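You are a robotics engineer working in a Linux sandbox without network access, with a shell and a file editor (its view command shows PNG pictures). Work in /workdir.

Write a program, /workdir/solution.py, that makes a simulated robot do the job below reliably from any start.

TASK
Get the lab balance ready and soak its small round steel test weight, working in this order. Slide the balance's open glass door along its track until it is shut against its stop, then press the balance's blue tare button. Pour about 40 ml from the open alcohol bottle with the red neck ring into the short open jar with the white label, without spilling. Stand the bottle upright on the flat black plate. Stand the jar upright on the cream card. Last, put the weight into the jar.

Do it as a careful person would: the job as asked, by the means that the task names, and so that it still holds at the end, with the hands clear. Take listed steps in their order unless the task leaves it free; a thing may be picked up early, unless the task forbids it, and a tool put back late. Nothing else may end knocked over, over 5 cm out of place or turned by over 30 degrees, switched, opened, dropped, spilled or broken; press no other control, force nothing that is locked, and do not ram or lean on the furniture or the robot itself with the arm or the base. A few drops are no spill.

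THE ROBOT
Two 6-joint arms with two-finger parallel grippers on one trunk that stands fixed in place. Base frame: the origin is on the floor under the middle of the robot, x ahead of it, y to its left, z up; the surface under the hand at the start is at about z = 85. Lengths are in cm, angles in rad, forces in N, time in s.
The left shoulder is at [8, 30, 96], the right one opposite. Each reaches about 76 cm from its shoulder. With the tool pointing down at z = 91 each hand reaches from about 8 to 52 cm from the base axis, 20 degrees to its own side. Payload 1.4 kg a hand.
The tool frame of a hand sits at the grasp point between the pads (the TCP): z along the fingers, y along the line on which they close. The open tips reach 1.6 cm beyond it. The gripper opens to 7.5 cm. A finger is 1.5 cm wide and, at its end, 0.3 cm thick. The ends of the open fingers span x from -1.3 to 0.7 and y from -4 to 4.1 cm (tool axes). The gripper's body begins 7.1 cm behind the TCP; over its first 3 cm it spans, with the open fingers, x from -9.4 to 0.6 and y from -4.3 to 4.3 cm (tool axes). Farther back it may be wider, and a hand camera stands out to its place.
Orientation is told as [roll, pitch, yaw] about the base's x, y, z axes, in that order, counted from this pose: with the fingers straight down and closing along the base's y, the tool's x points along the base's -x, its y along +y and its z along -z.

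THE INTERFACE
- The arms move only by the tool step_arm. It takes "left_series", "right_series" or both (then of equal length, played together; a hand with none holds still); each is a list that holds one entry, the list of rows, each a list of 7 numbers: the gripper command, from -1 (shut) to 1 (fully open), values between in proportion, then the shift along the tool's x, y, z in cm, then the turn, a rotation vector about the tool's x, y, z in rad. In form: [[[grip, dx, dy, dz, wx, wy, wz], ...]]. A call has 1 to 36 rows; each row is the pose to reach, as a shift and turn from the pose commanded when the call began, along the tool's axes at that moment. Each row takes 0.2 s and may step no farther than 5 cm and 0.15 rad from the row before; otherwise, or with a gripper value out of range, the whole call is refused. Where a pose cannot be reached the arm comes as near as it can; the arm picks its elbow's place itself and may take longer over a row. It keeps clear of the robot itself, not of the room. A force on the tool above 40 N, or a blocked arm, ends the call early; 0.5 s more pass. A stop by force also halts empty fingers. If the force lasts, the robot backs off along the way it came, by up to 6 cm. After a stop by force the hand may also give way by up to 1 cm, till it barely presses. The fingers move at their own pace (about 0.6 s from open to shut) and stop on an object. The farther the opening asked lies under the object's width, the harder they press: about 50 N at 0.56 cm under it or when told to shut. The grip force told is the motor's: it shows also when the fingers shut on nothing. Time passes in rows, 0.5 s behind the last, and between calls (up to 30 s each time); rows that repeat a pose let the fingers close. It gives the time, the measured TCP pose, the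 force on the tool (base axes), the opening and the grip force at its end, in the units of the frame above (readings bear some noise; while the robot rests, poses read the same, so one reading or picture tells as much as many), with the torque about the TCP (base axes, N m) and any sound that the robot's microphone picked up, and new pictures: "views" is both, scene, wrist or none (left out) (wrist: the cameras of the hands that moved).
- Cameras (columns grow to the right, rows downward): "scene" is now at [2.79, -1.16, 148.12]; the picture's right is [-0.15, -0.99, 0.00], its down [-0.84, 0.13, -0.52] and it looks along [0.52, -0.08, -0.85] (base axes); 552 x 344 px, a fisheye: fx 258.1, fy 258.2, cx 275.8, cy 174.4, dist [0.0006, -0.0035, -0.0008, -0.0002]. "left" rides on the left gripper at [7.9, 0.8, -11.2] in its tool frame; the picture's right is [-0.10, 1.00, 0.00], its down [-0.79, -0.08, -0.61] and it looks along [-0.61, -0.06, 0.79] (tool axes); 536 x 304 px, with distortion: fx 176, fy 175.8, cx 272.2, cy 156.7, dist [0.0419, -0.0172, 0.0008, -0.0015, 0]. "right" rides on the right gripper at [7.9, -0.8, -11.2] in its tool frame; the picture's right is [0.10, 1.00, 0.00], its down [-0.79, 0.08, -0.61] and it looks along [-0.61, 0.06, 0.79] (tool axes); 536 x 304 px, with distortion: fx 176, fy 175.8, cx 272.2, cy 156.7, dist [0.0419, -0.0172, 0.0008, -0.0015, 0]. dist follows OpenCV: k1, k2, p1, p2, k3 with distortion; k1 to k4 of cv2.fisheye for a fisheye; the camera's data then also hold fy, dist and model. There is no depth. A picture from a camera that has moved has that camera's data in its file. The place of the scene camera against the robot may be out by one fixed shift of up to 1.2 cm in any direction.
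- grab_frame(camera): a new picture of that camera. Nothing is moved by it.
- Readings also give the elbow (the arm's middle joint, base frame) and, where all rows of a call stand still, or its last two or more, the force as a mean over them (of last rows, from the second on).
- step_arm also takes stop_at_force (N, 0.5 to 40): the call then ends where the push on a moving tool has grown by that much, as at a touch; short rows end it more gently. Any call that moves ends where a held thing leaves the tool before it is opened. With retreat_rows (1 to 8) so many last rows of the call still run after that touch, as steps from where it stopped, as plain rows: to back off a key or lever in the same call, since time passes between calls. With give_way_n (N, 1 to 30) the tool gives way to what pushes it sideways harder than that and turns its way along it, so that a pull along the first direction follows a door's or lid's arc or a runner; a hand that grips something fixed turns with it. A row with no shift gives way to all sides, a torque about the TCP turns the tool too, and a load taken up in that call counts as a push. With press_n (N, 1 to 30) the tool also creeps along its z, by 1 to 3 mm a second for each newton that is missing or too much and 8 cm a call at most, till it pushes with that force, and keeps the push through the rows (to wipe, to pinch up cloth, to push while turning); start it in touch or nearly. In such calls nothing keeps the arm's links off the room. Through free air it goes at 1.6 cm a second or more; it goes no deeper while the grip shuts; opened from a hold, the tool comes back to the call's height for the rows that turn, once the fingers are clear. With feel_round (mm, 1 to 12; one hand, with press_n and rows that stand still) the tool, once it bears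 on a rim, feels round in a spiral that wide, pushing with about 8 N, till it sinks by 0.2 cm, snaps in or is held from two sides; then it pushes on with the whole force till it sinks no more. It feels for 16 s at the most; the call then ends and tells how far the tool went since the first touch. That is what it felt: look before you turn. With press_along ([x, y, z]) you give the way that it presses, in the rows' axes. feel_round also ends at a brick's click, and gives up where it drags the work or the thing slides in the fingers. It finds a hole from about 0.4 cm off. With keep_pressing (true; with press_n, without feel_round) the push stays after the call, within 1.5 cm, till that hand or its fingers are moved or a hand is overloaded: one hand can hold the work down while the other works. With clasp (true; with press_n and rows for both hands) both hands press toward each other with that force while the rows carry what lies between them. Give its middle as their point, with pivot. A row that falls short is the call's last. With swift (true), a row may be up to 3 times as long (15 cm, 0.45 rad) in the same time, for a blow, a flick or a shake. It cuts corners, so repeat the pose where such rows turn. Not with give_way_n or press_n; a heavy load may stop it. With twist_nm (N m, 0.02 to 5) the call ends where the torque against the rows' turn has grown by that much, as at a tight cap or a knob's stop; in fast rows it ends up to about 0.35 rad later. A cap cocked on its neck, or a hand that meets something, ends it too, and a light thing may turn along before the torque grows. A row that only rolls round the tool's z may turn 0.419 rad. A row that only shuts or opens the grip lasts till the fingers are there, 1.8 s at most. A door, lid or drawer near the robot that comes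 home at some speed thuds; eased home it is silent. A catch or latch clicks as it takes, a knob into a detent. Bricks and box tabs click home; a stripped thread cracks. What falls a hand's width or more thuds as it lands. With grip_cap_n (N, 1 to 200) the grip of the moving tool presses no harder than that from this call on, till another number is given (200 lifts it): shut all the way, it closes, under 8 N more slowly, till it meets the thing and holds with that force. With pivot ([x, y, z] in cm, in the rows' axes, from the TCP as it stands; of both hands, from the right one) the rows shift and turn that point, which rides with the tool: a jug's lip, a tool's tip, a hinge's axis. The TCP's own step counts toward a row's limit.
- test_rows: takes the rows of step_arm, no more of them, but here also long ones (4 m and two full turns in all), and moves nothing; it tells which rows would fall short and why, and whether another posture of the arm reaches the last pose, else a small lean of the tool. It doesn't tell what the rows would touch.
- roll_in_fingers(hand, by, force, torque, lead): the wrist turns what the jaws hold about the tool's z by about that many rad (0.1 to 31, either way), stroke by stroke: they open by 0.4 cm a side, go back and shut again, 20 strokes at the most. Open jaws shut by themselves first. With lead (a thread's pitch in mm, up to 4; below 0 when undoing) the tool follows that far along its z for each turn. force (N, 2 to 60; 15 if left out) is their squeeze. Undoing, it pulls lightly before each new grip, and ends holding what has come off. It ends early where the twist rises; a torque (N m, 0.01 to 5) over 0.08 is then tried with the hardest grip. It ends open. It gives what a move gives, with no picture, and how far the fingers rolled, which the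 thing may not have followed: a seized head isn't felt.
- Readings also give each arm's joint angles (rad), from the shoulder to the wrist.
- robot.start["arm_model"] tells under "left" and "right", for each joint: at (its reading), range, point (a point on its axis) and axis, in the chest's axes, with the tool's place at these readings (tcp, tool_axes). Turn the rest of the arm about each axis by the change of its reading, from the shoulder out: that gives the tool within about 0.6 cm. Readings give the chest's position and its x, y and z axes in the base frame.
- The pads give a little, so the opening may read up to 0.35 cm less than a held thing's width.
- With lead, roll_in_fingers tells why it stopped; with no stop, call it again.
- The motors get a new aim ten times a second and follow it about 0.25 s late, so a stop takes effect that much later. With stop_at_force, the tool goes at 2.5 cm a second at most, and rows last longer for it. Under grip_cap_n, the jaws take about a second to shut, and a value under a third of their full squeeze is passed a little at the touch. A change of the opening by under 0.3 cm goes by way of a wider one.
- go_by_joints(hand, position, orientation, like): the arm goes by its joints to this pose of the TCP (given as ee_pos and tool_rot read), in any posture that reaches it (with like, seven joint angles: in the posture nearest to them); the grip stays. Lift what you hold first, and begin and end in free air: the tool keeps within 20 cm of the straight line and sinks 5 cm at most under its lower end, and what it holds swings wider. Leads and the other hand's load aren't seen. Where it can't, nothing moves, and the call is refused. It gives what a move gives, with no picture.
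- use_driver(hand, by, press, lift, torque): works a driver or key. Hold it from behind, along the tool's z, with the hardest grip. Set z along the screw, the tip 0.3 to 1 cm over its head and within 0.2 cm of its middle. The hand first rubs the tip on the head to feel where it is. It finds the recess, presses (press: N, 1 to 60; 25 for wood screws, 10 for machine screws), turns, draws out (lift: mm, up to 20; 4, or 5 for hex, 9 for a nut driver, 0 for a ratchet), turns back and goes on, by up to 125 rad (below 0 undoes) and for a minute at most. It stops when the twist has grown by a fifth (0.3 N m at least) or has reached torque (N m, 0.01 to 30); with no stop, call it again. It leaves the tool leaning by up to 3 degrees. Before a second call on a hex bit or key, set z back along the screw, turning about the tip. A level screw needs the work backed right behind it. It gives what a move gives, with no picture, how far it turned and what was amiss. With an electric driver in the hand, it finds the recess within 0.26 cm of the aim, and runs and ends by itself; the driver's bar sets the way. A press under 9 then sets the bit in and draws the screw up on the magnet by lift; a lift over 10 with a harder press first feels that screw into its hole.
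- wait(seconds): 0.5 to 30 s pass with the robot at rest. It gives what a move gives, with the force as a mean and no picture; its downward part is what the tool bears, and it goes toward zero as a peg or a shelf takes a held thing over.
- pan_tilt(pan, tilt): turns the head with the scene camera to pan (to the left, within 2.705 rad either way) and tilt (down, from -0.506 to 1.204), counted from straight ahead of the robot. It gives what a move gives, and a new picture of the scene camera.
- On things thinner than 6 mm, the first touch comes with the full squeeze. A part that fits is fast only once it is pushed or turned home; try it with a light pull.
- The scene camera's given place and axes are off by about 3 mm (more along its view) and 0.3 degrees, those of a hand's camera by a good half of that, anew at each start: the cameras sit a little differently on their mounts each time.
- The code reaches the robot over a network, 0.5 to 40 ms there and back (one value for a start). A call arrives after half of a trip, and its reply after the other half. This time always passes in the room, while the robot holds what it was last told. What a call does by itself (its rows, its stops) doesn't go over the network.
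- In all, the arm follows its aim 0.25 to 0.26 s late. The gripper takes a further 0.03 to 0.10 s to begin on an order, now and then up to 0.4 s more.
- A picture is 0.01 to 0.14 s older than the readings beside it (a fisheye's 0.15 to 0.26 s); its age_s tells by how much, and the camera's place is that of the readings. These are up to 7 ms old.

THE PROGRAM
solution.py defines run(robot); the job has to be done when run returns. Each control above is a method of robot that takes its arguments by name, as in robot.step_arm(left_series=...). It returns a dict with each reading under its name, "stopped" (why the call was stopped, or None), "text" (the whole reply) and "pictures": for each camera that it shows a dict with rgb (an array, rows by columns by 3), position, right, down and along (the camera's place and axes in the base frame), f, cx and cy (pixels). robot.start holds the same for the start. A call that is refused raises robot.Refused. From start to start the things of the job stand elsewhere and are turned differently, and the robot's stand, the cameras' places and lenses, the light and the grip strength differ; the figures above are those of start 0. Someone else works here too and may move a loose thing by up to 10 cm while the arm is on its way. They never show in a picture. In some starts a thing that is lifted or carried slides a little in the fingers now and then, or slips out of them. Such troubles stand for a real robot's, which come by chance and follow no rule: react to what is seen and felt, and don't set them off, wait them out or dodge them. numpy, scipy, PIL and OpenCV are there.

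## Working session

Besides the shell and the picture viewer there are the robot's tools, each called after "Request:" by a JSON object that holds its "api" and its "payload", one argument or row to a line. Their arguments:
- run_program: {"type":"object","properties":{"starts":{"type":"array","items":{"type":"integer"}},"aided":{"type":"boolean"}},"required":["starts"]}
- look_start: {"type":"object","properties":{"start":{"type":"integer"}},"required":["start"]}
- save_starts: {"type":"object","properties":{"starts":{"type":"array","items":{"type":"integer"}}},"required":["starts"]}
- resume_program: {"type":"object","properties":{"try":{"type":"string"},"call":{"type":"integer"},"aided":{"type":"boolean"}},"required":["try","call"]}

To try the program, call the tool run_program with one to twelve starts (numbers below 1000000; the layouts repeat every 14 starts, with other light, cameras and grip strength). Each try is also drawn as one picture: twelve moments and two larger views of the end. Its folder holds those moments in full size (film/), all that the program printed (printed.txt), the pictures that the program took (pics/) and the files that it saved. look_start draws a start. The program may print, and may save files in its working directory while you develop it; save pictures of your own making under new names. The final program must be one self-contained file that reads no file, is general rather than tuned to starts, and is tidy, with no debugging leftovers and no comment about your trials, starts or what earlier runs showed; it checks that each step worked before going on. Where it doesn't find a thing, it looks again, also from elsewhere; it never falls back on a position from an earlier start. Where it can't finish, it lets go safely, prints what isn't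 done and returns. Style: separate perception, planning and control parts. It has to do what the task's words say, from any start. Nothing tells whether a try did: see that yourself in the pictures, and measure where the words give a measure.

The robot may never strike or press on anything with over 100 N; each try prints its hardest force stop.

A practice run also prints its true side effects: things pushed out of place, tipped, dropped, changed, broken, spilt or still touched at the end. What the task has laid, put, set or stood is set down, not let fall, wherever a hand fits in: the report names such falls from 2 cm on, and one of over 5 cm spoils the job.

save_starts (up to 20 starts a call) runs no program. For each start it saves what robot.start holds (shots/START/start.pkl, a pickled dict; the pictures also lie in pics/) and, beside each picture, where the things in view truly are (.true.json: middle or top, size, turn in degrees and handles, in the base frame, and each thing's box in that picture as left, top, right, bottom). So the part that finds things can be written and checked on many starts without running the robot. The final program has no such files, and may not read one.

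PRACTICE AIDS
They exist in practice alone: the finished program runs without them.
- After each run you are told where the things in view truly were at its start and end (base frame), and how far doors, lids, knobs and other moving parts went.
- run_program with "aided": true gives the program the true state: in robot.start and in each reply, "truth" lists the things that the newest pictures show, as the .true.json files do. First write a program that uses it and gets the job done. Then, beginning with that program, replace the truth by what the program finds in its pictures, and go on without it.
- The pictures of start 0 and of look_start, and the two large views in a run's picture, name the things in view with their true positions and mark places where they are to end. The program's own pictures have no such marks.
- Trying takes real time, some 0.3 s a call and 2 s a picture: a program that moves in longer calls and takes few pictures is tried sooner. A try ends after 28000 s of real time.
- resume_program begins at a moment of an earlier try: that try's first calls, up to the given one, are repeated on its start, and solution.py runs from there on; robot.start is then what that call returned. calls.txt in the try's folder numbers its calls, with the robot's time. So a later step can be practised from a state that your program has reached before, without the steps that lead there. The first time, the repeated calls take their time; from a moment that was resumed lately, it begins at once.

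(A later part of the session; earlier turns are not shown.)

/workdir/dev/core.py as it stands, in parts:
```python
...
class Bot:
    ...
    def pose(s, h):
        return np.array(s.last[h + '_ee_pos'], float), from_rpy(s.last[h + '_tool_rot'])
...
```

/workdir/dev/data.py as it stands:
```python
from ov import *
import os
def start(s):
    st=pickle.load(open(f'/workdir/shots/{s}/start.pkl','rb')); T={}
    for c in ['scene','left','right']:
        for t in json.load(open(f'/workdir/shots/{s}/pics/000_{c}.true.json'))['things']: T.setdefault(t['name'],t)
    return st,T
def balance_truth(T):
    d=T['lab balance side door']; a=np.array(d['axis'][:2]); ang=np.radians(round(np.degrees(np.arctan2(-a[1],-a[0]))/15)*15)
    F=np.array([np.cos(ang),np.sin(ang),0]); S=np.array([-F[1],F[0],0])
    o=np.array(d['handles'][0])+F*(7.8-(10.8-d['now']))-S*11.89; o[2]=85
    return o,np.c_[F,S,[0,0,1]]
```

```bash
mkdir -p /workdir/src && cd /workdir/src && cat > 0_base.py <<'E'
"""Shut the balance's door, tare it, pour alcohol into the jar, stand both away and soak the weight.

The file has four parts: perception, planning, control, and the job that ties them together.
Lengths are in cm, angles in rad, forces in N and volumes in ml; places are in the base frame.
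"""
from collections import namedtuple
from itertools import product

import cv2
import numpy as np
from scipy import ndimage
from scipy.optimize import brentq, least_squares
from scipy.spatial.transform import Rotation

DEG = np.pi / 180
UP = np.array([0.0, 0.0, 1.0])
BENCH = 85.0
SIDES = ("left", "right")


class Failed(Exception):
    """A step could not be done."""


# ======================================================================================
# Shapes of the things
# ======================================================================================

class Round:
    """A turned shape, given by (radius, height) pairs from its foot to its top."""

    def __init__(self, *profile):
        self.profile = np.array(profile, float)
        self.radius = self.profile[:, 0].max()
        self.height = self.profile[-1, 1]

    def radius_at(self, height):
        return np.interp(height, self.profile[:, 1], self.profile[:, 0])


SHAPES = {
    "bottle": Round((2.8, 0), (3.1, 0.4), (3.1, 9.3), (2.8, 10.1), (1.8, 10.9), (1.65, 11.2), (1.65, 12.8)),
    "jar": Round((2.5, 0), (2.8, 0.4), (2.8, 6.5), (2.55, 7.2), (2.35, 7.7), (2.35, 8.8)),
    "beaker": Round((3.5, 0), (3.5, 9.0), (3.8, 9.5)),
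    "weight": Round((1.2, 0), (1.2, 2.5), (0.42, 2.7), (0.42, 3.0), (0.75, 3.2), (0.75, 3.45), (0.5, 3.6)),
}
FLATS = {"plate": (9.2, 6.2, 0.3), "card": (10.5, 7.4, 0.03)}
LOADS = {"bottle": 1.5, "jar": 1.2, "weight": 1.0}
LIP_RADIUS = 1.5
WEIGHT_HEAD = 3.3


class Balance:
    """The balance at a place. Its own axes point to its front, out of its door, and up."""

    BUTTON = np.array([9.37, 6.02, 6.2])
    PANEL_NORMAL = np.array([0.38, 0.0, 0.925])
    KNOB_SHUT = np.array([3.0, 11.9, 19.7])
    TRACK = 10.8

    def __init__(self, x, y, yaw, gap=TRACK):
        self.origin = np.array([x, y, BENCH])
        self.yaw = yaw
        self.axes = rot(UP * yaw)
        self.gap = gap

    def place(self, local):
        return self.origin + np.asarray(local) @ self.axes.T

    def local(self, points):
        return (points - self.origin) @ self.axes

    def knob(self, gap=None):
        return self.place(self.KNOB_SHUT - [self.gap if gap is None else gap, 0, 0])


# ======================================================================================
# Poses and paths
# ======================================================================================

Pose = namedtuple("Pose", "p R")
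FINGERS_DOWN = np.diag([-1.0, 1.0, -1.0])


def norm(v):
    return np.linalg.norm(v, axis=-1)


def unit(v):
    return v / norm(v)[..., None]


def level(v):
    """The horizontal part of a vector."""
    return v * np.array([1.0, 1.0, 0.0])


def compass(heading):
    return np.array([np.cos(heading), np.sin(heading), 0.0])


def bearing(v):
    return np.arctan2(v[1], v[0])


def wrap(angle):
    return (angle + np.pi) % (2 * np.pi) - np.pi


def rot(vector):
    return Rotation.from_rotvec(vector).as_matrix()


def rotvec(matrix):
    return Rotation.from_matrix(matrix).as_rotvec()


def swing(a, b):
    """The least rotation that takes the direction a to the direction b."""
    axis = np.cross(a, b)
    return rot(axis / max(norm(axis), 1e-9) * np.arctan2(norm(axis), a @ b))


def aim(heading, lean, roll=0.0):
    """Tool axes with the fingers raised from straight down by lean, toward heading, and rolled."""
    return rot(UP * heading) @ rot([0, -lean, 0]) @ FINGERS_DOWN @ rot(UP * roll)


def shifted(pose, by):
    return Pose(pose.p + by, pose.R)


def through(*poses, spacing=1.5, turn=0.08):
    """A path (a Pose of arrays) along straight lines through these poses."""
    points, axes = [poses[0].p[None]], [poses[0].R[None]]
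    for a, b in zip(poses, poses[1:]):
        w = rotvec(b.R @ a.R.T)
        count = int(max(1, np.ceil(norm(b.p - a.p) / spacing), np.ceil(norm(w) / turn)))
        s = np.arange(1, count + 1)[:, None] / count
        points.append(a.p + s * (b.p - a.p))
        axes.append(rot(s * w) @ a.R)
    return Pose(np.concatenate(points), np.concatenate(axes))


def at(path, index):
    return Pose(path.p[index], path.R[index])


def circle(radius, height, count=24):
    a = np.arange(count) * 2 * np.pi / count
    return np.stack([radius * np.cos(a), radius * np.sin(a), np.full(count, height)], -1)


E
cat > 2a_model.py <<'E'
# ======================================================================================
# Planning
# ======================================================================================

class Kinematics:
    """Closed-form kinematics of one arm: a turret, three parallel joints, and two in the wrist."""

    def __init__(self, model, chest):
        moving = [i for i, (low, high) in enumerate(model["range"]) if high > low]
        self.rest, self.limits, points, axes = (
            np.array(model[key], float)[moving] for key in ("at", "range", "point", "axis"))
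        self.points, self.axes = points + chest, unit(axes)
        self.tool = Pose(np.array(model["tcp"]) + chest, rot(rotvec(np.array(model["tool_axes"]).T)))
        self.base = self.points[0]
        wrist = self.points[5] + self.axes[5] * ((self.points[4] - self.points[5]) @ self.axes[5])
        self.wrist = self.tool.R.T @ (wrist - self.tool.p)
        chain = np.vstack([self.points[1:4], wrist])
        plane = np.stack([(chain - self.base) @ np.cross(self.axes[1], UP), chain[:, 2]], -1)
        self.shoulder, self.links = plane[0], norm(np.diff(plane, axis=0))
        fingers = self.tool.R[:, 2]
        self.signs = np.round([self.axes[0] @ UP, -1, -1, -1,
                               self.axes[4] @ np.cross(fingers, self.axes[1]), self.axes[5] @ fingers])
        self.zero = self.rest - self.signs * self._solve(self.tool)[0]

    def _solve(self, pose):
        wrist = pose.p + pose.R @ self.wrist
        out = unit(level(wrist - self.base))
        fingers = pose.R[..., 2]
        sideways = np.arcsin(np.clip((fingers * np.cross(UP, out)).sum(-1), -1, 1))
        hand = np.arctan2(fingers[..., 2], (fingers * out).sum(-1))
        upper, fore, last = self.links
        dr = norm(level(wrist - self.base)) - last * np.cos(hand) - self.shoulder[0]
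        dz = wrist[..., 2] - last * np.sin(hand) - self.shoulder[1]
        bend = np.arccos(np.clip((dr ** 2 + dz ** 2 - upper ** 2 - fore ** 2) / (2 * upper * fore), -1, 1))
        rise = np.arctan2(dz, dr) + np.arctan2(fore * np.sin(bend), upper + fore * np.cos(bend))
        back = np.cos(hand)[..., None] * UP - np.sin(hand)[..., None] * out
        roll = np.arctan2((pose.R[..., 1] * back).sum(-1), -(pose.R[..., 0] * back).sum(-1))
        angles = np.stack([np.arctan2(out[..., 1], out[..., 0]), rise, -bend,
                           hand - rise + bend, sideways, roll], -1)
        shoulder = level(self.base) + self.shoulder[0] * out + self.shoulder[1] * UP
        elbow = shoulder + upper * (np.cos(rise)[..., None] * out + np.sin(rise)[..., None] * UP)
        knuckle = shoulder + dr[..., None] * out + dz[..., None] * UP
        links = [elbow + s * (knuckle - elbow) for s in (0, 0.25, 0.5, 0.75, 1)]
        links += [(knuckle + wrist) / 2, wrist + 6 * back]
        return angles, np.stack(links, -2)

    def joints(self, pose):
        return self.zero + self.signs * self._solve(pose)[0]

    def posture(self, pose):
        """How far the joints stay from their ends, and the middles of balls that fill the links."""
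        angles, links = self._solve(pose)
        q = self.zero + self.signs * angles
        slack = np.minimum(q - self.limits[:, 0], self.limits[:, 1] - q).min(-1)
        return np.minimum(slack, -angles[..., 2] - 0.15), links

    def forward(self, q):
        """The tool's pose at these joint angles, with a point on each joint's axis and that axis."""
        R, t, points, axes = np.eye(3), np.zeros(3), [], []
        for point, axis, angle in zip(self.points, self.axes, q - self.rest):
            points.append(R @ point + t)
            axes.append(R @ axis)
            step = cv2.Rodrigues(axis * angle)[0]
            R, t = R @ step, R @ (point - step @ point) + t
        return Pose(R @ self.tool.p + t, R @ self.tool.R), np.array(points), np.array(axes)

    def heading_to(self, point):
        return bearing(point - self.base)


LINK_RADIUS = 3.7
# Sections of a finger along the tool's z: z, x of its back edge, thickness in front and at the back.
FINGER = [(1.6, -0.6, 0.2, 0.2), (0.6, -1.5, 0.4, 0.3), (-0.6, -2.6, 0.65, 0.5), (-2.0, -3.9, 1.15, 0.8),
          (-3.2, -5.0, 1.65, 1.0), (-4.5, -7.0, 2.2, 1.3), (-5.6, -9.7, 2.5, 1.5), (-7.0, -9.7, 2.5, 1.5)]
FINGER_FRONT = 0.65
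PALM = [(x, y, z, 0.0) for x in (-9.9, -6.3, -2.7, 0.9) for y in (-4.3, 0, 4.3) for z in (-6.5, -8.5)]
MOTORS = [(-4.4, 0, -11, 3), (-4.4, 0, -15, 3), (-4.4, 0, -19, 3), (-8, 0, -10, 1.8)]
CAMERA_STALK = [(1, 0, -12.2, 0.6), (3.2, 0, -12.2, 0.7), (5.4, 0, -12, 0.9), (8.7, 0, -11.7, 2.0)]


def finger_balls(opening):
    balls = []
    for (z, back, front_thickness, back_thickness), side in product(FINGER, (-1, 1)):
        for s in (0, 0.5, 1):
            x = FINGER_FRONT + s * (back - FINGER_FRONT)
            thickness = front_thickness + s * (back_thickness - front_thickness)
            balls.append((x, side * (opening / 2 + thickness), z, 0.0))
        balls.append((back, side * opening / 2, z, 0.0))
    return np.array(balls)


def hand_balls(opening):
    """Balls (x, y, z, radius) in the tool's frame that stand for the hand."""
    return np.vstack([finger_balls(opening), PALM, MOTORS, CAMERA_STALK])


class Hold(namedtuple("Hold", "name foot axis")):
    """A thing in the fingers: the middle of its foot and its axis, in the tool's frame."""

    @classmethod
    def of(cls, name, foot, pose):
        return cls(name, pose.R.T @ (foot - pose.p), pose.R.T @ UP)

    def balls(self):
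        shape = SHAPES[self.name]
        frame = swing(UP, self.axis)
        rings = [circle(shape.radius_at(z), z, 10) for z in np.linspace(0.01, shape.height, 6)]
        points = self.foot + np.vstack(rings) @ frame.T
        return np.c_[points, np.zeros(len(points))]

    def upright(self, heading):
        """Tool axes that hold the thing upright with the fingers toward this heading."""
        R = swing(self.axis, UP)
        return rot(UP * (heading - bearing(np.cross(R[:, 1], UP)))) @ R

    def standing(self, foot, heading):
        R = self.upright(heading)
        return Pose(foot - R @ self.foot, R)


def box_distance(points, low, high):
    d = np.maximum(np.array(low) - points, points - np.array(high))
    return norm(np.maximum(d, 0)) + np.minimum(d.max(-1), 0)


class World:
    """What is known of the bench: the balance, where the things stand, and the rest as clutter."""

    def __init__(self):
        self.balance = None
        self.places = {}
        self.clutter = None

    def distance(self, points, skip=()):
        """From each point to the nearest obstacle above the bench."""
        best = np.full(points.shape[:-1], 50.0)
        if self.balance is not None and "balance" not in skip:
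            q = self.balance.local(points)
            panel = (q - Balance.BUTTON) @ Balance.PANEL_NORMAL + 0.25
            parts = [box_distance(q, (-16.5, -10.5, 0), (6, 10.5, 8)),
                     np.maximum(box_distance(q, (5, -10.5, 0), (16.5, 10.5, 8)), panel),
                     box_distance(q, (-16.5, -10.2, 0), (6.1, 10.2, 31)),
                     box_distance(q, (-11.2 - self.balance.gap, 9.6, 8), (0, 10.2, 30))]
            if "knob" not in skip:
                parts.append(norm(points - self.balance.knob()) - 1.2)
            best = np.minimum(best, np.min(parts, 0))
        for name, foot in self.places.items():
            if name in SHAPES and name not in skip:
                shape = SHAPES[name]
                height = points[..., 2] - foot[2]
                out = norm(level(points - foot)) - shape.radius_at(height)
                over = height - shape.height
                best = np.minimum(best, np.where((out > 0) & (over > 0), np.hypot(out, over),
                                                 np.maximum(out, over)))
        if self.clutter is not None:
            best = np.minimum(best, self.clutter.distance(points))
        return best


E
cat > /workdir/dev/t8.py <<'E'
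exec(open('/workdir/src/0_base.py').read()+open('/workdir/src/2a_model.py').read())
H=hand_balls(6.2)
# dense
F=np.array(FINGER); zs=np.linspace(1.6,-7,40); FINGER=[(z,*[np.interp(-z,-F[:,0],F[:,k]) for k in (1,2,3)]) for z in zs]
H=hand_balls(6.2)
for lean in [60,70,78]:
  for gh in [6,7,8]:
    R=aim(0,lean*DEG); hold=Hold.of('bottle',np.array([0,0,0.]),Pose(np.array([0.3,0,gh]),R))
    cam=(R@np.array([8.7,0,-11.7]))[2]+gh-2
    out=[]
    for psi in [0,20,30,40,50]:
        u=compass((90-psi)*DEG); lip=hold.foot+12.8*hold.axis+1.5*R.T@u
        res=[];need=[]
        for th in [72,78,86]:
            Rt=rot(np.cross(UP,u)*th*DEG)@R
            P=(H[:,:3]-lip)@Rt.T; B=(hold.balls()[:,:3]-lip)@Rt.T
            below=P[:,2]<0
            res.append((norm(level(P-0.5*u))-H[:,3])[below].min())
            for h in np.arange(0,8,.1):
                w=World(); w.places['jar']=np.array([0,0,-8.8-h])+0.7*u
                if min((w.distance(P)-H[:,3]).min(),w.distance(B).min())>0.8: break
            need.append(h)
        z=Rt[:,2]
        out.append(f'psi{psi}: str {min(res):.1f} h {max(need):.1f} lean {np.degrees(np.arccos(-z[2])):.0f}')
    print(lean,gh,f'cam {cam:.1f} |',' | '.join(out))
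E
python3 /workdir/dev/t8.py
```

```text
60 6 cam 2.3 | psi0: str 0.0 h 4.6 lean 88 | psi20: str 1.1 h 3.8 lean 71 | psi30: str 1.6 h 3.5 lean 62 | psi40: str 2.0 h 2.8 lean 54 | psi50: str 2.4 h 2.6 lean 46
60 7 cam 3.3 | psi0: str 0.1 h 4.4 lean 88 | psi20: str 1.0 h 3.8 lean 71 | psi30: str 1.5 h 3.6 lean 62 | psi40: str 1.9 h 3.1 lean 54 | psi50: str 2.3 h 2.6 lean 46
60 8 cam 4.3 | psi0: str 0.3 h 4.3 lean 88 | psi20: str 0.7 h 3.8 lean 71 | psi30: str 1.2 h 3.7 lean 62 | psi40: str 1.7 h 3.3 lean 54 | psi50: str 2.1 h 2.7 lean 46
70 6 cam -0.2 | psi0: str 1.1 h 3.9 lean 89 | psi20: str 2.2 h 3.4 lean 70 | psi30: str 2.6 h 2.5 lean 60 | psi40: str 3.0 h 2.4 lean 51 | psi50: str 3.4 h 2.6 lean 42
70 7 cam 0.8 | psi0: str 0.8 h 4.2 lean 89 | psi20: str 1.8 h 3.6 lean 70 | psi30: str 2.3 h 3.1 lean 60 | psi40: str 2.7 h 2.4 lean 51 | psi50: str 3.0 h 2.6 lean 42
70 8 cam 1.8 | psi0: str 0.3 h 4.1 lean 89 | psi20: str 1.4 h 3.6 lean 70 | psi30: str 1.8 h 3.4 lean 60 | psi40: str 2.3 h 2.9 lean 51 | psi50: str 2.7 h 2.6 lean 42
78 6 cam -2.1 | psi0: str 2.0 h 3.9 lean 89 | psi20: str 3.1 h 2.6 lean 70 | psi30: str 3.4 h 2.5 lean 60 | psi40: str 3.8 h 2.4 lean 50 | psi50: str 4.1 h 2.6 lean 40
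78 7 cam -1.1 | psi0: str 1.4 h 3.7 lean 89 | psi20: str 2.5 h 3.3 lean 70 | psi30: str 2.9 h 2.5 lean 60 | psi40: str 3.2 h 2.4 lean 50 | psi50: str 3.6 h 2.6 lean 40
78 8 cam -0.1 | psi0: str 0.9 h 4.1 lean 89 | psi20: str 1.9 h 3.5 lean 70 | psi30: str 2.3 h 3.2 lean 60 | psi40: str 2.7 h 2.4 lean 50 | psi50: str 3.1 h 2.6 lean 40
```

```bash
cd /workdir/src && cat > 2b_plan.py <<'E'
OPEN = 7.5
Grasp = namedtuple("Grasp", "score side name opening near pose")
Placing = namedtuple("Placing", "score above pose away")
Reach = namedtuple("Reach", "score side R")
# How each thing is taken: the opening, the leans to try with what each costs, and the approach's length.
GRIPS = {
    "bottle": (OPEN, {68: 0.0, 62: 0.3, 74: 0.5}, 7.0),
    "jar": (OPEN, {58: 0.0, 48: 0.1, 66: 0.3, 38: 0.5, 72: 0.8}, 7.0),
    "weight": (5.0, {30: 0.0, 22: 0.2, 38: 0.1, 44: 0.3, 50: 0.6, 56: 1.2}, 4.5),
}
WEIGHT_PINCH = np.array([0.15, 0.0, 1.2])
DOOR_OPENING = 2.6
KNOB_IN_HAND = np.array([-0.3, 0.0, 0.65])
FINGERTIP = np.array([0.0, 0.0, 1.6])


def grasp_pose(name, foot, heading, lean):
    R = aim(heading, lean)
    if name == "weight":
        return Pose(foot + UP * WEIGHT_HEAD - R @ WEIGHT_PINCH, R)
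    if name == "bottle":
        height = max(6.8, 3.6 - (R @ CAMERA_STALK[-1][:3])[2])
    else:
        height = max(4.6, 3.6 - (R @ CAMERA_STALK[-1][:3])[2])
    return Pose(foot + UP * height + 0.2 * compass(heading), R)


def backed_off(name, pose, by):
    """The pose from which the fingers slide round a thing, or to which they leave it."""
    fingers = pose.R[:, 2]
    return shifted(pose, -by * (fingers if name == "weight" else unit(level(fingers)) - 0.1 * UP))


class Pour(namedtuple("Pour", "score hold R way lift")):
    """Tipping the held bottle along the horizontal direction way, from the upright tool axes R."""

    def pose(self, jar, tilt):
        lip = self.hold.foot + SHAPES["bottle"].height * self.hold.axis + LIP_RADIUS * self.R.T @ self.way
        degrees = np.asarray(tilt) / DEG
        back = np.interp(degrees, (0, 30, 55, 70), (8.0, 5.0, 1.8, 0.5))
        above = np.interp(degrees, (0, 30, 55, 70, 80), (6.0, 6.0, 2.6, 0.7, 0)) + np.interp(
            degrees, (0, 55), (0, self.lift))
        place = jar + UP * (SHAPES["jar"].height + above[..., None]) - self.way * back[..., None]
        R = rot(np.asarray(tilt)[..., None] * np.cross(UP, self.way)) @ self.R
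        return Pose(place - R @ lip, R)


def best_of(options):
    options = [option for option in options if option is not None]
    return max(options, key=lambda option: option.score) if options else None


class Planner:
    """Chooses hands, poses and paths that are in reach and clear of what the world holds."""

    def __init__(self, world, kinematics):
        self.world, self.kinematics = world, kinematics

    def room(self, side, path, opening, hold=None, skip=(), floor=0.0):
        """The room at each pose of a path, in cm; a joint near its end counts as little room."""
        balls = hand_balls(opening)
        own = len(balls)
        if hold is not None:
            balls, skip = np.vstack([balls, hold.balls()]), skip + (hold.name,)
        points = path.p[:, None] + np.einsum("nij,kj->nki", path.R, balls[:, :3])
        slack, links = self.kinematics[side].posture(path)
        over_bench = points[..., 2] - balls[:, 3] - BENCH + 1.0
        over_bench[:, own:] += floor
        return np.min([(self.world.distance(points, skip) - balls[:, 3]).min(1), over_bench.min(1),
                       self.world.distance(links, skip).min(1) - LINK_RADIUS, (slack - 0.03) * 25], 0)

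    def headings(self, side, point, span, step):
        """Headings round the straight one from the shoulder, each with its offset in degrees."""
        straight = self.kinematics[side].heading_to(point)
        return [(straight + offset * DEG, abs(offset)) for offset in range(-span, span + 1, step)]

    def parked(self, side):
        heading = 60 * DEG * (1 if side == "left" else -1)
        base = self.kinematics[side].base
        return Pose(level(base) + 24 * compass(heading) + UP * (BENCH + 16), aim(heading, 28 * DEG))

    def sweep(self, side, a, b):
        """A path from a to b that swings about the shoulder."""
        base = level(self.kinematics[side].base)
        first, turn = bearing(a.p - base), wrap(bearing(b.p - base) - bearing(a.p - base))
        back = rot(-UP * turn)
        straight = through(a, Pose(base + back @ (b.p - base), back @ b.R))
        arc = abs(turn) * max(norm(level(a.p - base)), norm(level(b.p - base)), 20)
        s = np.linspace(0, 1, max(len(straight.p), int(arc / 1.5) + 2))
        radius = np.interp(s, (0, 1), [norm(level(x.p - base)) for x in (a, b)])
        points = np.stack([base[0] + radius * np.cos(first + s * turn), base[1] + radius * np.sin(first + s * turn),
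                           a.p[2] + s * (b.p[2] - a.p[2])], -1)
        twist = rotvec(back @ b.R @ a.R.T)
        return Pose(points, rot(s[:, None] * turn * UP) @ rot(s[:, None] * twist) @ a.R)

    def _detour(self, side, pose, height, reach, style):
        base = level(self.kinematics[side].base)
        out = level(pose.p - base)
        far = base + unit(out) * min(norm(out), reach) + UP * max(pose.p[2], height)
        R = aim(bearing(out), 55 * DEG) if style == "straighten" else pose.R
        corner = level(far) + UP * pose.p[2] if style == "back" else level(pose.p) + UP * far[2]
        return [pose] + ([Pose(corner, pose.R)] if style in ("back", "up") else []) + [Pose(far, R)]

    def route(self, side, start, goal, opening, hold=None, skip=()):
        """The cheapest path with room to spare. A held thing stays upright, and low where it can."""
        if hold is None:
            heights, styles = BENCH + np.array([0, 12, 17, 22]), ("slant", "up", "back", "straighten")
        else:
            heights, styles = BENCH - (start.R @ hold.foot)[2] + np.array([0, 2.2, 6, 12, 16]), ("up", "back")
        options = []
        for height, reach, first, last in product(heights, (99, 58, 50, 42, 34, 26), styles, styles):
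            out = self._detour(side, start, height, reach, first)
            back = self._detour(side, goal, height, reach, last)[::-1]
            corners = np.array([pose.p for pose in out + back])
            cost = norm(np.diff(corners, axis=0)).sum() + 6 * ((first == "straighten") + (last == "straighten"))
            options.append((round(cost + (3 * height if hold else 0), 2), out, back))
        best, tried = (-np.inf, None), set()
        for cost, out, back in sorted(options, key=lambda option: option[0]):
            key = tuple(np.round([pose.p for pose in out + back], 1).ravel()) + (cost,)
            if key in tried:
                continue
            tried.add(key)
            parts = [through(*out), self.sweep(side, out[-1], back[0]), through(*back)]
            path = Pose(np.concatenate([x.p for x in parts]), np.concatenate([x.R for x in parts]))
            room = self.room(side, path, opening, hold, skip)
            gone = np.r_[0, np.cumsum(norm(np.diff(path.p, axis=0)))]
            wanted = np.minimum(2.5, np.minimum(room[0] + 0.2 * gone, room[-1] + 0.2 * (gone[-1] - gone)) - 0.3)
            spare = (room - wanted).min()
            if spare >= 0:
                return path
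            if spare > best[0] and room.min() > min(0.6, room[0] - 0.2, room[-1] - 0.2):
                best = (spare, path)
        if best[1] is None:
            raise Failed(f"no free way for the {side} hand")
        return best[1]

    def door(self):
        """The hand and tool axes with which to slide the door by its knob."""
        balance = self.world.balance
        inward, options = bearing(-balance.axes[:, 1]), []
        for side, offset, lean in product(SIDES, range(-35, 36, 5), (70, 78, 86, 94)):
            R = aim(inward + offset * DEG, lean * DEG)
            first, last = (Pose(balance.knob(gap) - R @ KNOB_IN_HAND, R) for gap in (balance.gap, -1.5))
            out = 6 * balance.axes[:, 1]
            path = through(shifted(first, out), first, last, shifted(last, out), spacing=3)
            room = self.room(side, shifted(path, 0.25 * out), DOOR_OPENING, skip=("knob",)).min()
            reach = (self.kinematics[side].posture(shifted(path, -0.1 * out))[0].min() - 0.03) * 25
            if min(room, reach) > 0.5:
                options.append(Reach(min(room, 1.5) + min(reach / 2, 3) - abs(offset) / 12 - abs(lean - 78) / 40,
                                     side, R))
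        return best_of(options)

    def button(self):
        """The hand and tool axes with which to press the tare button with shut fingertips."""
        balance = self.world.balance
        spot, normal = balance.place(Balance.BUTTON), balance.axes @ Balance.PANEL_NORMAL
        options = []
        for side in SIDES:
            for (heading, offset), lean, roll in product(self.headings(side, spot, 45, 15), range(20, 71, 5),
                                                         (0, -40, 40, -80, 80)):
                R = aim(heading, lean * DEG, roll * DEG)
                touch = Pose(spot - R @ FINGERTIP, R)
                path = through(shifted(touch, 4 * normal), touch, spacing=4)
                slack = self.kinematics[side].posture(shifted(path, -1.5 * normal))[0].min()
                if slack > 0.12:
                    room = self.room(side, shifted(path, 2 * normal), 0.0).min()
                    around = self.room(side, path, 3.0, skip=("balance",)).min()
                    slant = np.arccos(-R[:, 2] @ normal) / DEG
                    if min(room, around) > 0.7:
                        options.append(Reach(min(room, 1.6) + min(around, 3) + min(slack * 6, 2) - slant / 20
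                                             - abs(roll) / 80 - offset / 90, side, R))
        return best_of(options)

    def grasp(self, side, name, lean):
        """The best way for this hand to take a thing with this lean (degrees)."""
        foot, (opening, _, length) = self.world.places[name], GRIPS[name]
        options = []
        for heading, offset in self.headings(side, foot, 48, 8):
            pose = grasp_pose(name, foot, heading, lean * DEG)
            near = backed_off(name, pose, length)
            path = through(near, pose, shifted(pose, 2.5 * UP), spacing=2.5)
            room = self.room(side, path, opening, skip=(name,)).min()
            if room > 0.3:
                options.append(Grasp(min(room, 2.5) - offset / 60, side, name, opening, near, pose))
        return best_of(options)

    def placing(self, side, hold, foot):
        """The best way for this hand to stand the held thing at foot and leave it."""
        opening, _, length = GRIPS[hold.name]
        options = []
        for heading, offset in self.headings(side, foot, 48, 8):
            pose = hold.standing(foot, heading)
            above, away = shifted(pose, 2 * UP), backed_off(hold.name, pose, length)
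            room = self.room(side, through(above, pose, away, spacing=2.5), opening, skip=(hold.name,)).min()
            room = min(room, self.room(side, through(above, pose), opening, hold, floor=9).min() + 0.5)
            if room > 0.3:
                options.append(Placing(min(room, 2.5) - offset / 60, above, pose, away))
        return best_of(options)

    def dipping(self, side, hold, jar):
        """The best way for this hand to lower the held weight through the mouth of a jar at jar."""
        options = []
        for heading, offset in self.headings(side, jar, 40, 8):
            above = hold.standing(jar + UP * (SHAPES["jar"].height + 1.6), heading)
            pose = shifted(above, -7 * UP)
            room = self.room(side, through(above, pose, spacing=3.5), 3.0, hold, skip=("jar",)).min()
            if room > 0.3:
                options.append(Placing(min(room, 2.5) - offset / 60, above, pose, above))
        return best_of(options)

    def pour(self, side, hold, jar):
        """The best way to tip the held bottle over a jar at jar, with the stream clear of the fingers."""
        known, self.world.places["jar"] = self.world.places["jar"], jar
        tilts = np.array([0, 15, 30, 45, 55, 65, 72, 80, 90]) * DEG
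        options = []
        for (heading, offset), turn, forward in product(self.headings(side, jar, 75, 15), (-1, 1), (25, 35, 45)):
            way = compass(heading + turn * (90 - forward) * DEG)
            for lift in (2.8, 3.3, 3.8):
                plan = Pour(0, hold, hold.upright(heading), way, lift)
                path = plan.pose(jar, tilts)
                slack = self.kinematics[side].posture(path)[0].min()
                if slack < 0.12:
                    break
                if self.room(side, path, 6.2, hold).min() > 0.8:
                    room = self.room(side, path, 6.2, hold, skip=("jar",)).min()
                    options.append(plan._replace(score=min(room, 2.5) + min(slack * 4, 1.2) - 1.2 - offset / 150
                                                 - (lift - 2.8) / 2 - max(0, 40 - forward) / 25))
                    break
        self.world.places["jar"] = known
        return best_of(options)

    def take(self, name, uses, sides=SIDES):
        """The best grasp of a thing after which each of uses(side, hold) still has a plan."""
        options = []
        for side, (lean, cost) in product(sides, GRIPS[name][1].items()):
            grasp = self.grasp(side, name, lean)
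            if grasp is not None:
                hold = Hold.of(name, self.world.places[name], grasp.pose)
                plans = [use(side, hold) for use in uses]
                if all(plans):
                    scores = [grasp.score] + [plan.score for plan in plans]
                    options.append(grasp._replace(score=min(scores) + np.mean(scores) - 2 * cost))
        return best_of(options)


E
cat > 3_control.py <<'E'
# ======================================================================================
# Control
# ======================================================================================

class Link:
    """The robot's calls, with the newest readings kept."""

    def __init__(self, robot):
        self.robot, self.readings = robot, robot.start

    def call(self, tool, **arguments):
        try:
            reply = getattr(self.robot, tool)(**arguments)
        except self.robot.Refused as refusal:
            raise Failed(f"the robot refused {tool}: {refusal}")
        if "left_ee_pos" in reply:
            self.readings = reply
        return reply


def paced(path, speed, spin):
    """Split a path into calls, each a list of poses 0.2 s apart that starts and ends gently."""
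    turns = rotvec(path.R[1:] @ np.swapaxes(path.R[:-1], 1, 2))
    rows = np.maximum(norm(np.diff(path.p, axis=0)) / speed, norm(turns) / spin) / 0.2
    rows = np.r_[0, np.cumsum(rows + 1e-6)]
    ends = np.linspace(0, rows[-1], int(rows[-1] / 27) + 2)
    for low, high in zip(ends, ends[1:]):
        count = int(np.ceil(high - low)) + (2 if high - low > 1 else 0)
        pace = np.minimum(np.minimum(np.arange(count) + 1, count - np.arange(count)), 3)
        index = np.interp(low + (high - low) * np.cumsum(pace) / pace.sum(), rows, np.arange(len(rows)))
        whole = np.minimum(index.astype(int), len(turns) - 1)
        part = (index - whole)[:, None]
        yield Pose(path.p[whole] + part * (path.p[whole + 1] - path.p[whole]),
                   rot(part * turns[whole]) @ path.R[whole])


class Arm:
    """Moves one arm. Its joints are springs with friction, so the commands lead the wanted poses."""

    STIFFNESS = np.array([8000, 8000, 8000, 1000, 1000, 1000.0])
    PLAY = np.array([0.25, 0.7, 0.55, 0.55, 0.3, 0.25]) * DEG
    MOST_TRIM = np.array([0.5, 1.0, 1.0, 2.0, 1.0, 1.0]) * DEG

    def __init__(self, link, side, kinematics):
        self.link, self.side, self.kinematics = link, side, kinematics
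        self.command = self.pose
        self.grip = 1.0
        self.force = np.zeros(3)
        self.hold = None

    @property
    def pose(self):
        readings = self.link.readings
        R = Rotation.from_euler("xyz", readings[self.side + "_tool_rot"]).as_matrix() @ FINGERS_DOWN
        return Pose(np.array(readings[self.side + "_ee_pos"], float), R)

    @property
    def opening(self):
        return self.link.readings[self.side + "_opening"]

    def _lead(self, q, force):
        """By how much the joints' commands must lead for the tool to exert this force."""
        tool, points, axes = self.kinematics.forward(q)
        return np.cross(axes, tool.p - points) @ force / self.STIFFNESS

    def _send(self, poses):
        """Play commanded poses; False if the robot ended the call early."""
        steps = through(self.command, *poses, spacing=4.8, turn=0.145)
        for first in range(1, len(steps.p), 36):
            part, (p, R) = at(steps, slice(first, first + 36)), self.command
            rows = np.c_[np.full(len(part.p), self.grip), (part.p - p) @ R, rotvec(R.T @ part.R)]
            reply = self.link.call("step_arm", **{self.side + "_series": [rows.tolist()]})
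            if reply["stopped"] or "out of reach" in reply["text"]:
                self.command, self.force = self.pose, np.zeros(3)
                return False
            self.command = at(part, -1)
        return True

    def follow(self, path, speed=15.0, spin=0.6, force=None, fresh=False):
        """Move along a path, the tool's push changing to force on the way. fresh forgets the trim."""
        kinematics, done = self.kinematics, True
        for poses in paced(path, speed, spin):
            q = kinematics.joints(self.pose)
            trim = kinematics.joints(self.command) - q - self._lead(q, self.force)
            play = np.clip(trim, -self.PLAY, self.PLAY)
            trim = np.zeros(6) if fresh else np.clip(trim - play, -self.MOST_TRIM, self.MOST_TRIM)
            forces = np.linspace(self.force, self.force if force is None else force, len(poses.p) + 1)[1:]
            commands = []
            for p, R, goal, push in zip(poses.p, poses.R, kinematics.joints(poses), forces):
                play, q = np.clip(play + 6 * (goal - q), -self.PLAY, self.PLAY), goal
                led = np.clip(q + play + trim + self._lead(q, push), *(kinematics.limits.T + [[0.02], [-0.02]]))
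                plain, ahead = kinematics.forward(q)[0], kinematics.forward(led)[0]
                commands.append(Pose(p + ahead.p - plain.p, ahead.R @ plain.R.T @ R))
            self.force = forces[-1]
            done = self._send(commands)
            if not done:
                break
        return done

    def move(self, *poses, **how):
        return self.follow(through(self.pose, *poses), **how)

    def settle(self, goal, within=0.15, tries=4):
        """Correct until the readings are at goal; gives the distance that is left."""
        for _ in range(tries):
            if norm(self.pose.p - goal.p) < within and norm(rotvec(self.pose.R @ goal.R.T)) < within * 4 * DEG:
                break
            self.move(goal, speed=5.0, spin=0.3)
        return norm(self.pose.p - goal.p)

    def relax(self, force=(0, 0, 0)):
        """Stay where the hand is and exert only this force."""
        self.follow(through(self.pose, self.pose), force=np.array(force, float), fresh=True)

    def set_opening(self, width):
        self.grip = float(np.clip(2 * width / OPEN - 1, -1, 1))
        self._send([self.command] * 4)


E
cat > /workdir/dev/t9.py <<'E'
import sys,time,json,pickle
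src=''.join(open('/workdir/src/'+f).read() for f in ['0_base.py','2a_model.py','2b_plan.py'])
import data
exec(src)
NAMES={'bottle':'alcohol bottle','jar':'nozzle tip jar','beaker':'lab beaker','weight':'test weight','plate':'black shim plate','card':'lot card'}
def desc(R):
    z=R[:,2]; return 'h%.0f l%.0f'%(bearing(z)/DEG,np.arccos(-z[2])/DEG)+(' roll%.0f'%(np.arcsin(R[2,1])/DEG) if abs(R[2,1])>.05 else '')
for s in [0,1,2,3,4,5,6,7,8,9,11,12,13]:
    st,T=data.start(s); o,B=data.balance_truth(T)
    w=World(); w.balance=Balance(o[0],o[1],bearing(B[:,0]))
    for k,n in NAMES.items():
        if n in T: w.places[k]=np.r_[T[n]['centre'][:2],85.]
    w.places.setdefault('weight',np.array([50,42,85.]))
    K={h:Kinematics(st['arm_model'][h],np.array(st['chest position'])) for h in SIDES}
    P=Planner(w,K); t=time.time(); out=[]
    d=P.door(); out.append('door %s %.1f %s'%(d.side,d.score,desc(d.R)) if d else 'door NONE')
    w.balance.gap=0
    d=P.button(); out.append('btn %s %.1f %s'%(d.side,d.score,desc(d.R)) if d else 'btn NONE')
    g=P.take('bottle',[lambda s,h:P.placing(s,h,w.places['plate']),lambda s,h:P.pour(s,h,w.places['jar'])])
    if g:
        h=Hold.of('bottle',w.places['bottle'],g.pose); pr=P.pour(g.side,h,w.places['jar'])
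        out.append('bottle %s %.1f %s; pour %.1f %s way %.0f lift %.1f'%(g.side,g.score,desc(g.pose.R),pr.score,desc(pr.R),wrap(bearing(pr.way)-bearing(pr.R[:,2]))/DEG,pr.lift))
        r=P.route(g.side,P.parked(g.side),g.near,7.5); r=P.route(g.side,shifted(g.pose,2*UP),pr.pose(w.places['jar'],0.),6.2,h); out.append('zmax %.1f'%(r.p[:,2].max()-g.pose.p[2]))
    else: out.append('bottle NONE')
    w.places['bottle']=w.places['plate']
    g=P.take('jar',[lambda s,h:P.placing(s,h,w.places['card'])]); out.append('jar %s %.1f %s'%(g.side,g.score,desc(g.pose.R)) if g else 'jar NONE')
    w.places['jar']=w.places['card']
    g=P.take('weight',[lambda s,h:P.dipping(s,h,w.places['card'])]); out.append('weight %s %.1f %s'%(g.side,g.score,desc(g.pose.R)) if g else 'weight NONE')
    print(s,'%.1fs'%(time.time()-t),' | '.join(out))
E
cd /workdir/dev; python3 t9.py
```

```text
0 5.1s door right 4.5 h30 l78 | btn left 4.9 h-52 l45 | bottle left 4.5 h-67 l68; pour 2.5 h-16 l68 way -45 lift 2.8 | zmax 2.0 | jar left 5.0 h-16 l58 | weight left 5.0 h8 l30
1 3.1s door right 4.5 h30 l78 | btn left 4.8 h-41 l50 | bottle right 3.7 h13 l68; pour 1.5 h25 l68 way -65 lift 3.3 | zmax 2.0 | jar right 5.0 h40 l58 | weight left 5.0 h-0 l30
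2 3.9s door right 4.5 h30 l78 | btn left 4.8 h-46 l50 | bottle right 4.4 h-10 l68; pour 2.2 h29 l68 way -55 lift 2.8 | zmax 2.0 | jar left 5.0 h-19 l58 | weight left 4.8 h-5 l38
3 6.6s door left 3.2 h15 l78 | btn left 4.9 h-52 l45 | bottle left 5.0 h-40 l68; pour 2.5 h-18 l68 way -45 lift 2.8 | zmax 2.0 | jar left 5.0 h-18 l58 | weight left 5.0 h11 l30
4 4.6s door left 4.1 h30 l94 | btn left 4.5 h-2 l40 roll-24 | bottle left 3.7 h-35 l68; pour 2.5 h3 l68 way -45 lift 2.8 | zmax 2.0 | jar left 5.0 h3 l58 | weight left 5.0 h15 l30
5 3.9s door right 4.5 h30 l78 | btn left 4.8 h-41 l50 | bottle right 4.5 h5 l68; pour 2.2 h26 l68 way -55 lift 2.8 | zmax 2.0 | jar left 5.0 h-21 l58 | weight left 4.8 h-5 l38
6 5.1s door right 4.5 h30 l78 | btn left 4.7 h-26 l50 | bottle left 4.9 h-38 l68; pour 2.4 h-36 l68 way -45 lift 2.8 | zmax 2.0 | jar left 5.0 h-21 l58 | weight left 5.0 h-1 l30
7 4.4s door right 4.5 h30 l78 | btn left 4.9 h-35 l50 | bottle right 4.9 h2 l68; pour 2.4 h23 l68 way -45 lift 2.8 | zmax 2.0 | jar left 5.0 h-33 l58 | weight left 3.8 h-16 l50
8 3.9s door right 4.1 h30 l94 | btn left 4.7 h-37 l50 | bottle left 4.0 h-34 l74; pour 2.5 h-13 l74 way -45 lift 2.8 | zmax 2.0 | jar left 5.0 h-13 l58 | weight left 5.0 h15 l30
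9 5.4s door right 4.5 h30 l78 | btn left 4.9 h-52 l45 | bottle left 5.0 h-36 l68; pour 2.5 h-12 l68 way -45 lift 2.8 | zmax 2.0 | jar left 5.0 h-12 l58 | weight left 5.0 h3 l30
11 4.2s door left 4.1 h30 l94 | btn left 4.7 h-32 l50 | bottle left 4.0 h-34 l74; pour 2.5 h-6 l74 way -45 lift 2.8 | zmax 2.0 | jar left 5.0 h-6 l58 | weight left 5.0 h20 l30
12 3.8s door right 4.1 h30 l94 | btn left 4.0 h-30 l55 roll32 | bottle right 3.7 h7 l68; pour 1.5 h27 l68 way -65 lift 3.3 | zmax 2.0 | jar left 5.0 h-18 l58 | weight left 3.8 h-4 l50
13 4.4s door right 4.5 h-15 l78 | btn right 3.1 h-50 l60 | bottle right 4.6 h-32 l68; pour 2.4 h-1 l68 way 45 lift 2.8 | zmax 2.0 | jar right 4.8 h-1 l58 | weight right 4.8 h19 l38
```

```bash
cd /workdir; ls -la . src dev
```

```text
.:
total 52
drwxr-xr-x  8 agent agent  4096 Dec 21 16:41 .
drwxr-xr-x 22 root  root   4096 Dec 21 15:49 ..
drwxr-xr-x  2 agent agent  4096 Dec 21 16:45 dev
drwxr-xr-x  2 agent agent  4096 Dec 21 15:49 pics
drwxr-xr-x  8 agent agent  4096 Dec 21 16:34 runs
drwxr-xr-x 21 agent agent  4096 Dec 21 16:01 shots
-rw-r--r--  1 agent agent 10021 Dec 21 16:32 solution.py
drwxr-xr-x  2 agent agent  4096 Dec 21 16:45 src
drwxr-xr-x  3 agent agent  4096 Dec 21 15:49 start0
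-rw-r--r--  1 agent agent   979 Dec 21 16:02 tab.py

dev:
total 92
drwxr-xr-x 2 agent agent 4096 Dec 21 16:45 .
drwxr-xr-x 8 agent agent 4096 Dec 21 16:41 ..
-rw-r--r-- 1 agent agent 8925 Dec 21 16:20 core.py
-rw-r--r-- 1 agent agent  606 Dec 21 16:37 data.py
-rw-r--r-- 1 agent agent 1963 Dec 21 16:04 e1.py
-rw-r--r-- 1 agent agent 1572 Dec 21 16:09 e2.py
-rw-r--r-- 1 agent agent 2126 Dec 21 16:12 e3.py
-rw-r--r-- 1 agent agent 2641 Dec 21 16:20 e4.py
-rw-r--r-- 1 agent agent 1096 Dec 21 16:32 e5.py
-rw-r--r-- 1 agent agent  677 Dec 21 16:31 lv.py
-rw-r--r-- 1 agent agent 2198 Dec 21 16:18 ov.py
-rw-r--r-- 1 agent agent  989 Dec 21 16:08 t1.py
-rw-r--r-- 1 agent agent  703 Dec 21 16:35 t2.py
-rw-r--r-- 1 agent agent 1552 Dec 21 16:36 t3.py
-rw-r--r-- 1 agent agent  600 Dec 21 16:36 t4.py
-rw-r--r-- 1 agent agent  545 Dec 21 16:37 t5.py
-rw-r--r-- 1 agent agent  486 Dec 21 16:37 t6.py
-rw-r--r-- 1 agent agent  672 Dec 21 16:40 t7.py
-rw-r--r-- 1 agent agent 1209 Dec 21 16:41 t8.py
-rw-r--r-- 1 agent agent 2120 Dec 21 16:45 t9.py
-rw-r--r-- 1 agent agent  950 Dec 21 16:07 view.py

src:
total 48
drwxr-xr-x 2 agent agent  4096 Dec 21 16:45 .
drwxr-xr-x 8 agent agent  4096 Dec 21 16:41 ..
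-rw-r--r-- 1 agent agent  4578 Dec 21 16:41 0_base.py
-rw-r--r-- 1 agent agent  7942 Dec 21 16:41 2a_model.py
-rw-r--r-- 1 agent agent 13450 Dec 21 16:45 2b_plan.py
-rw-r--r-- 1 agent agent  5569 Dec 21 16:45 3_control.py
```

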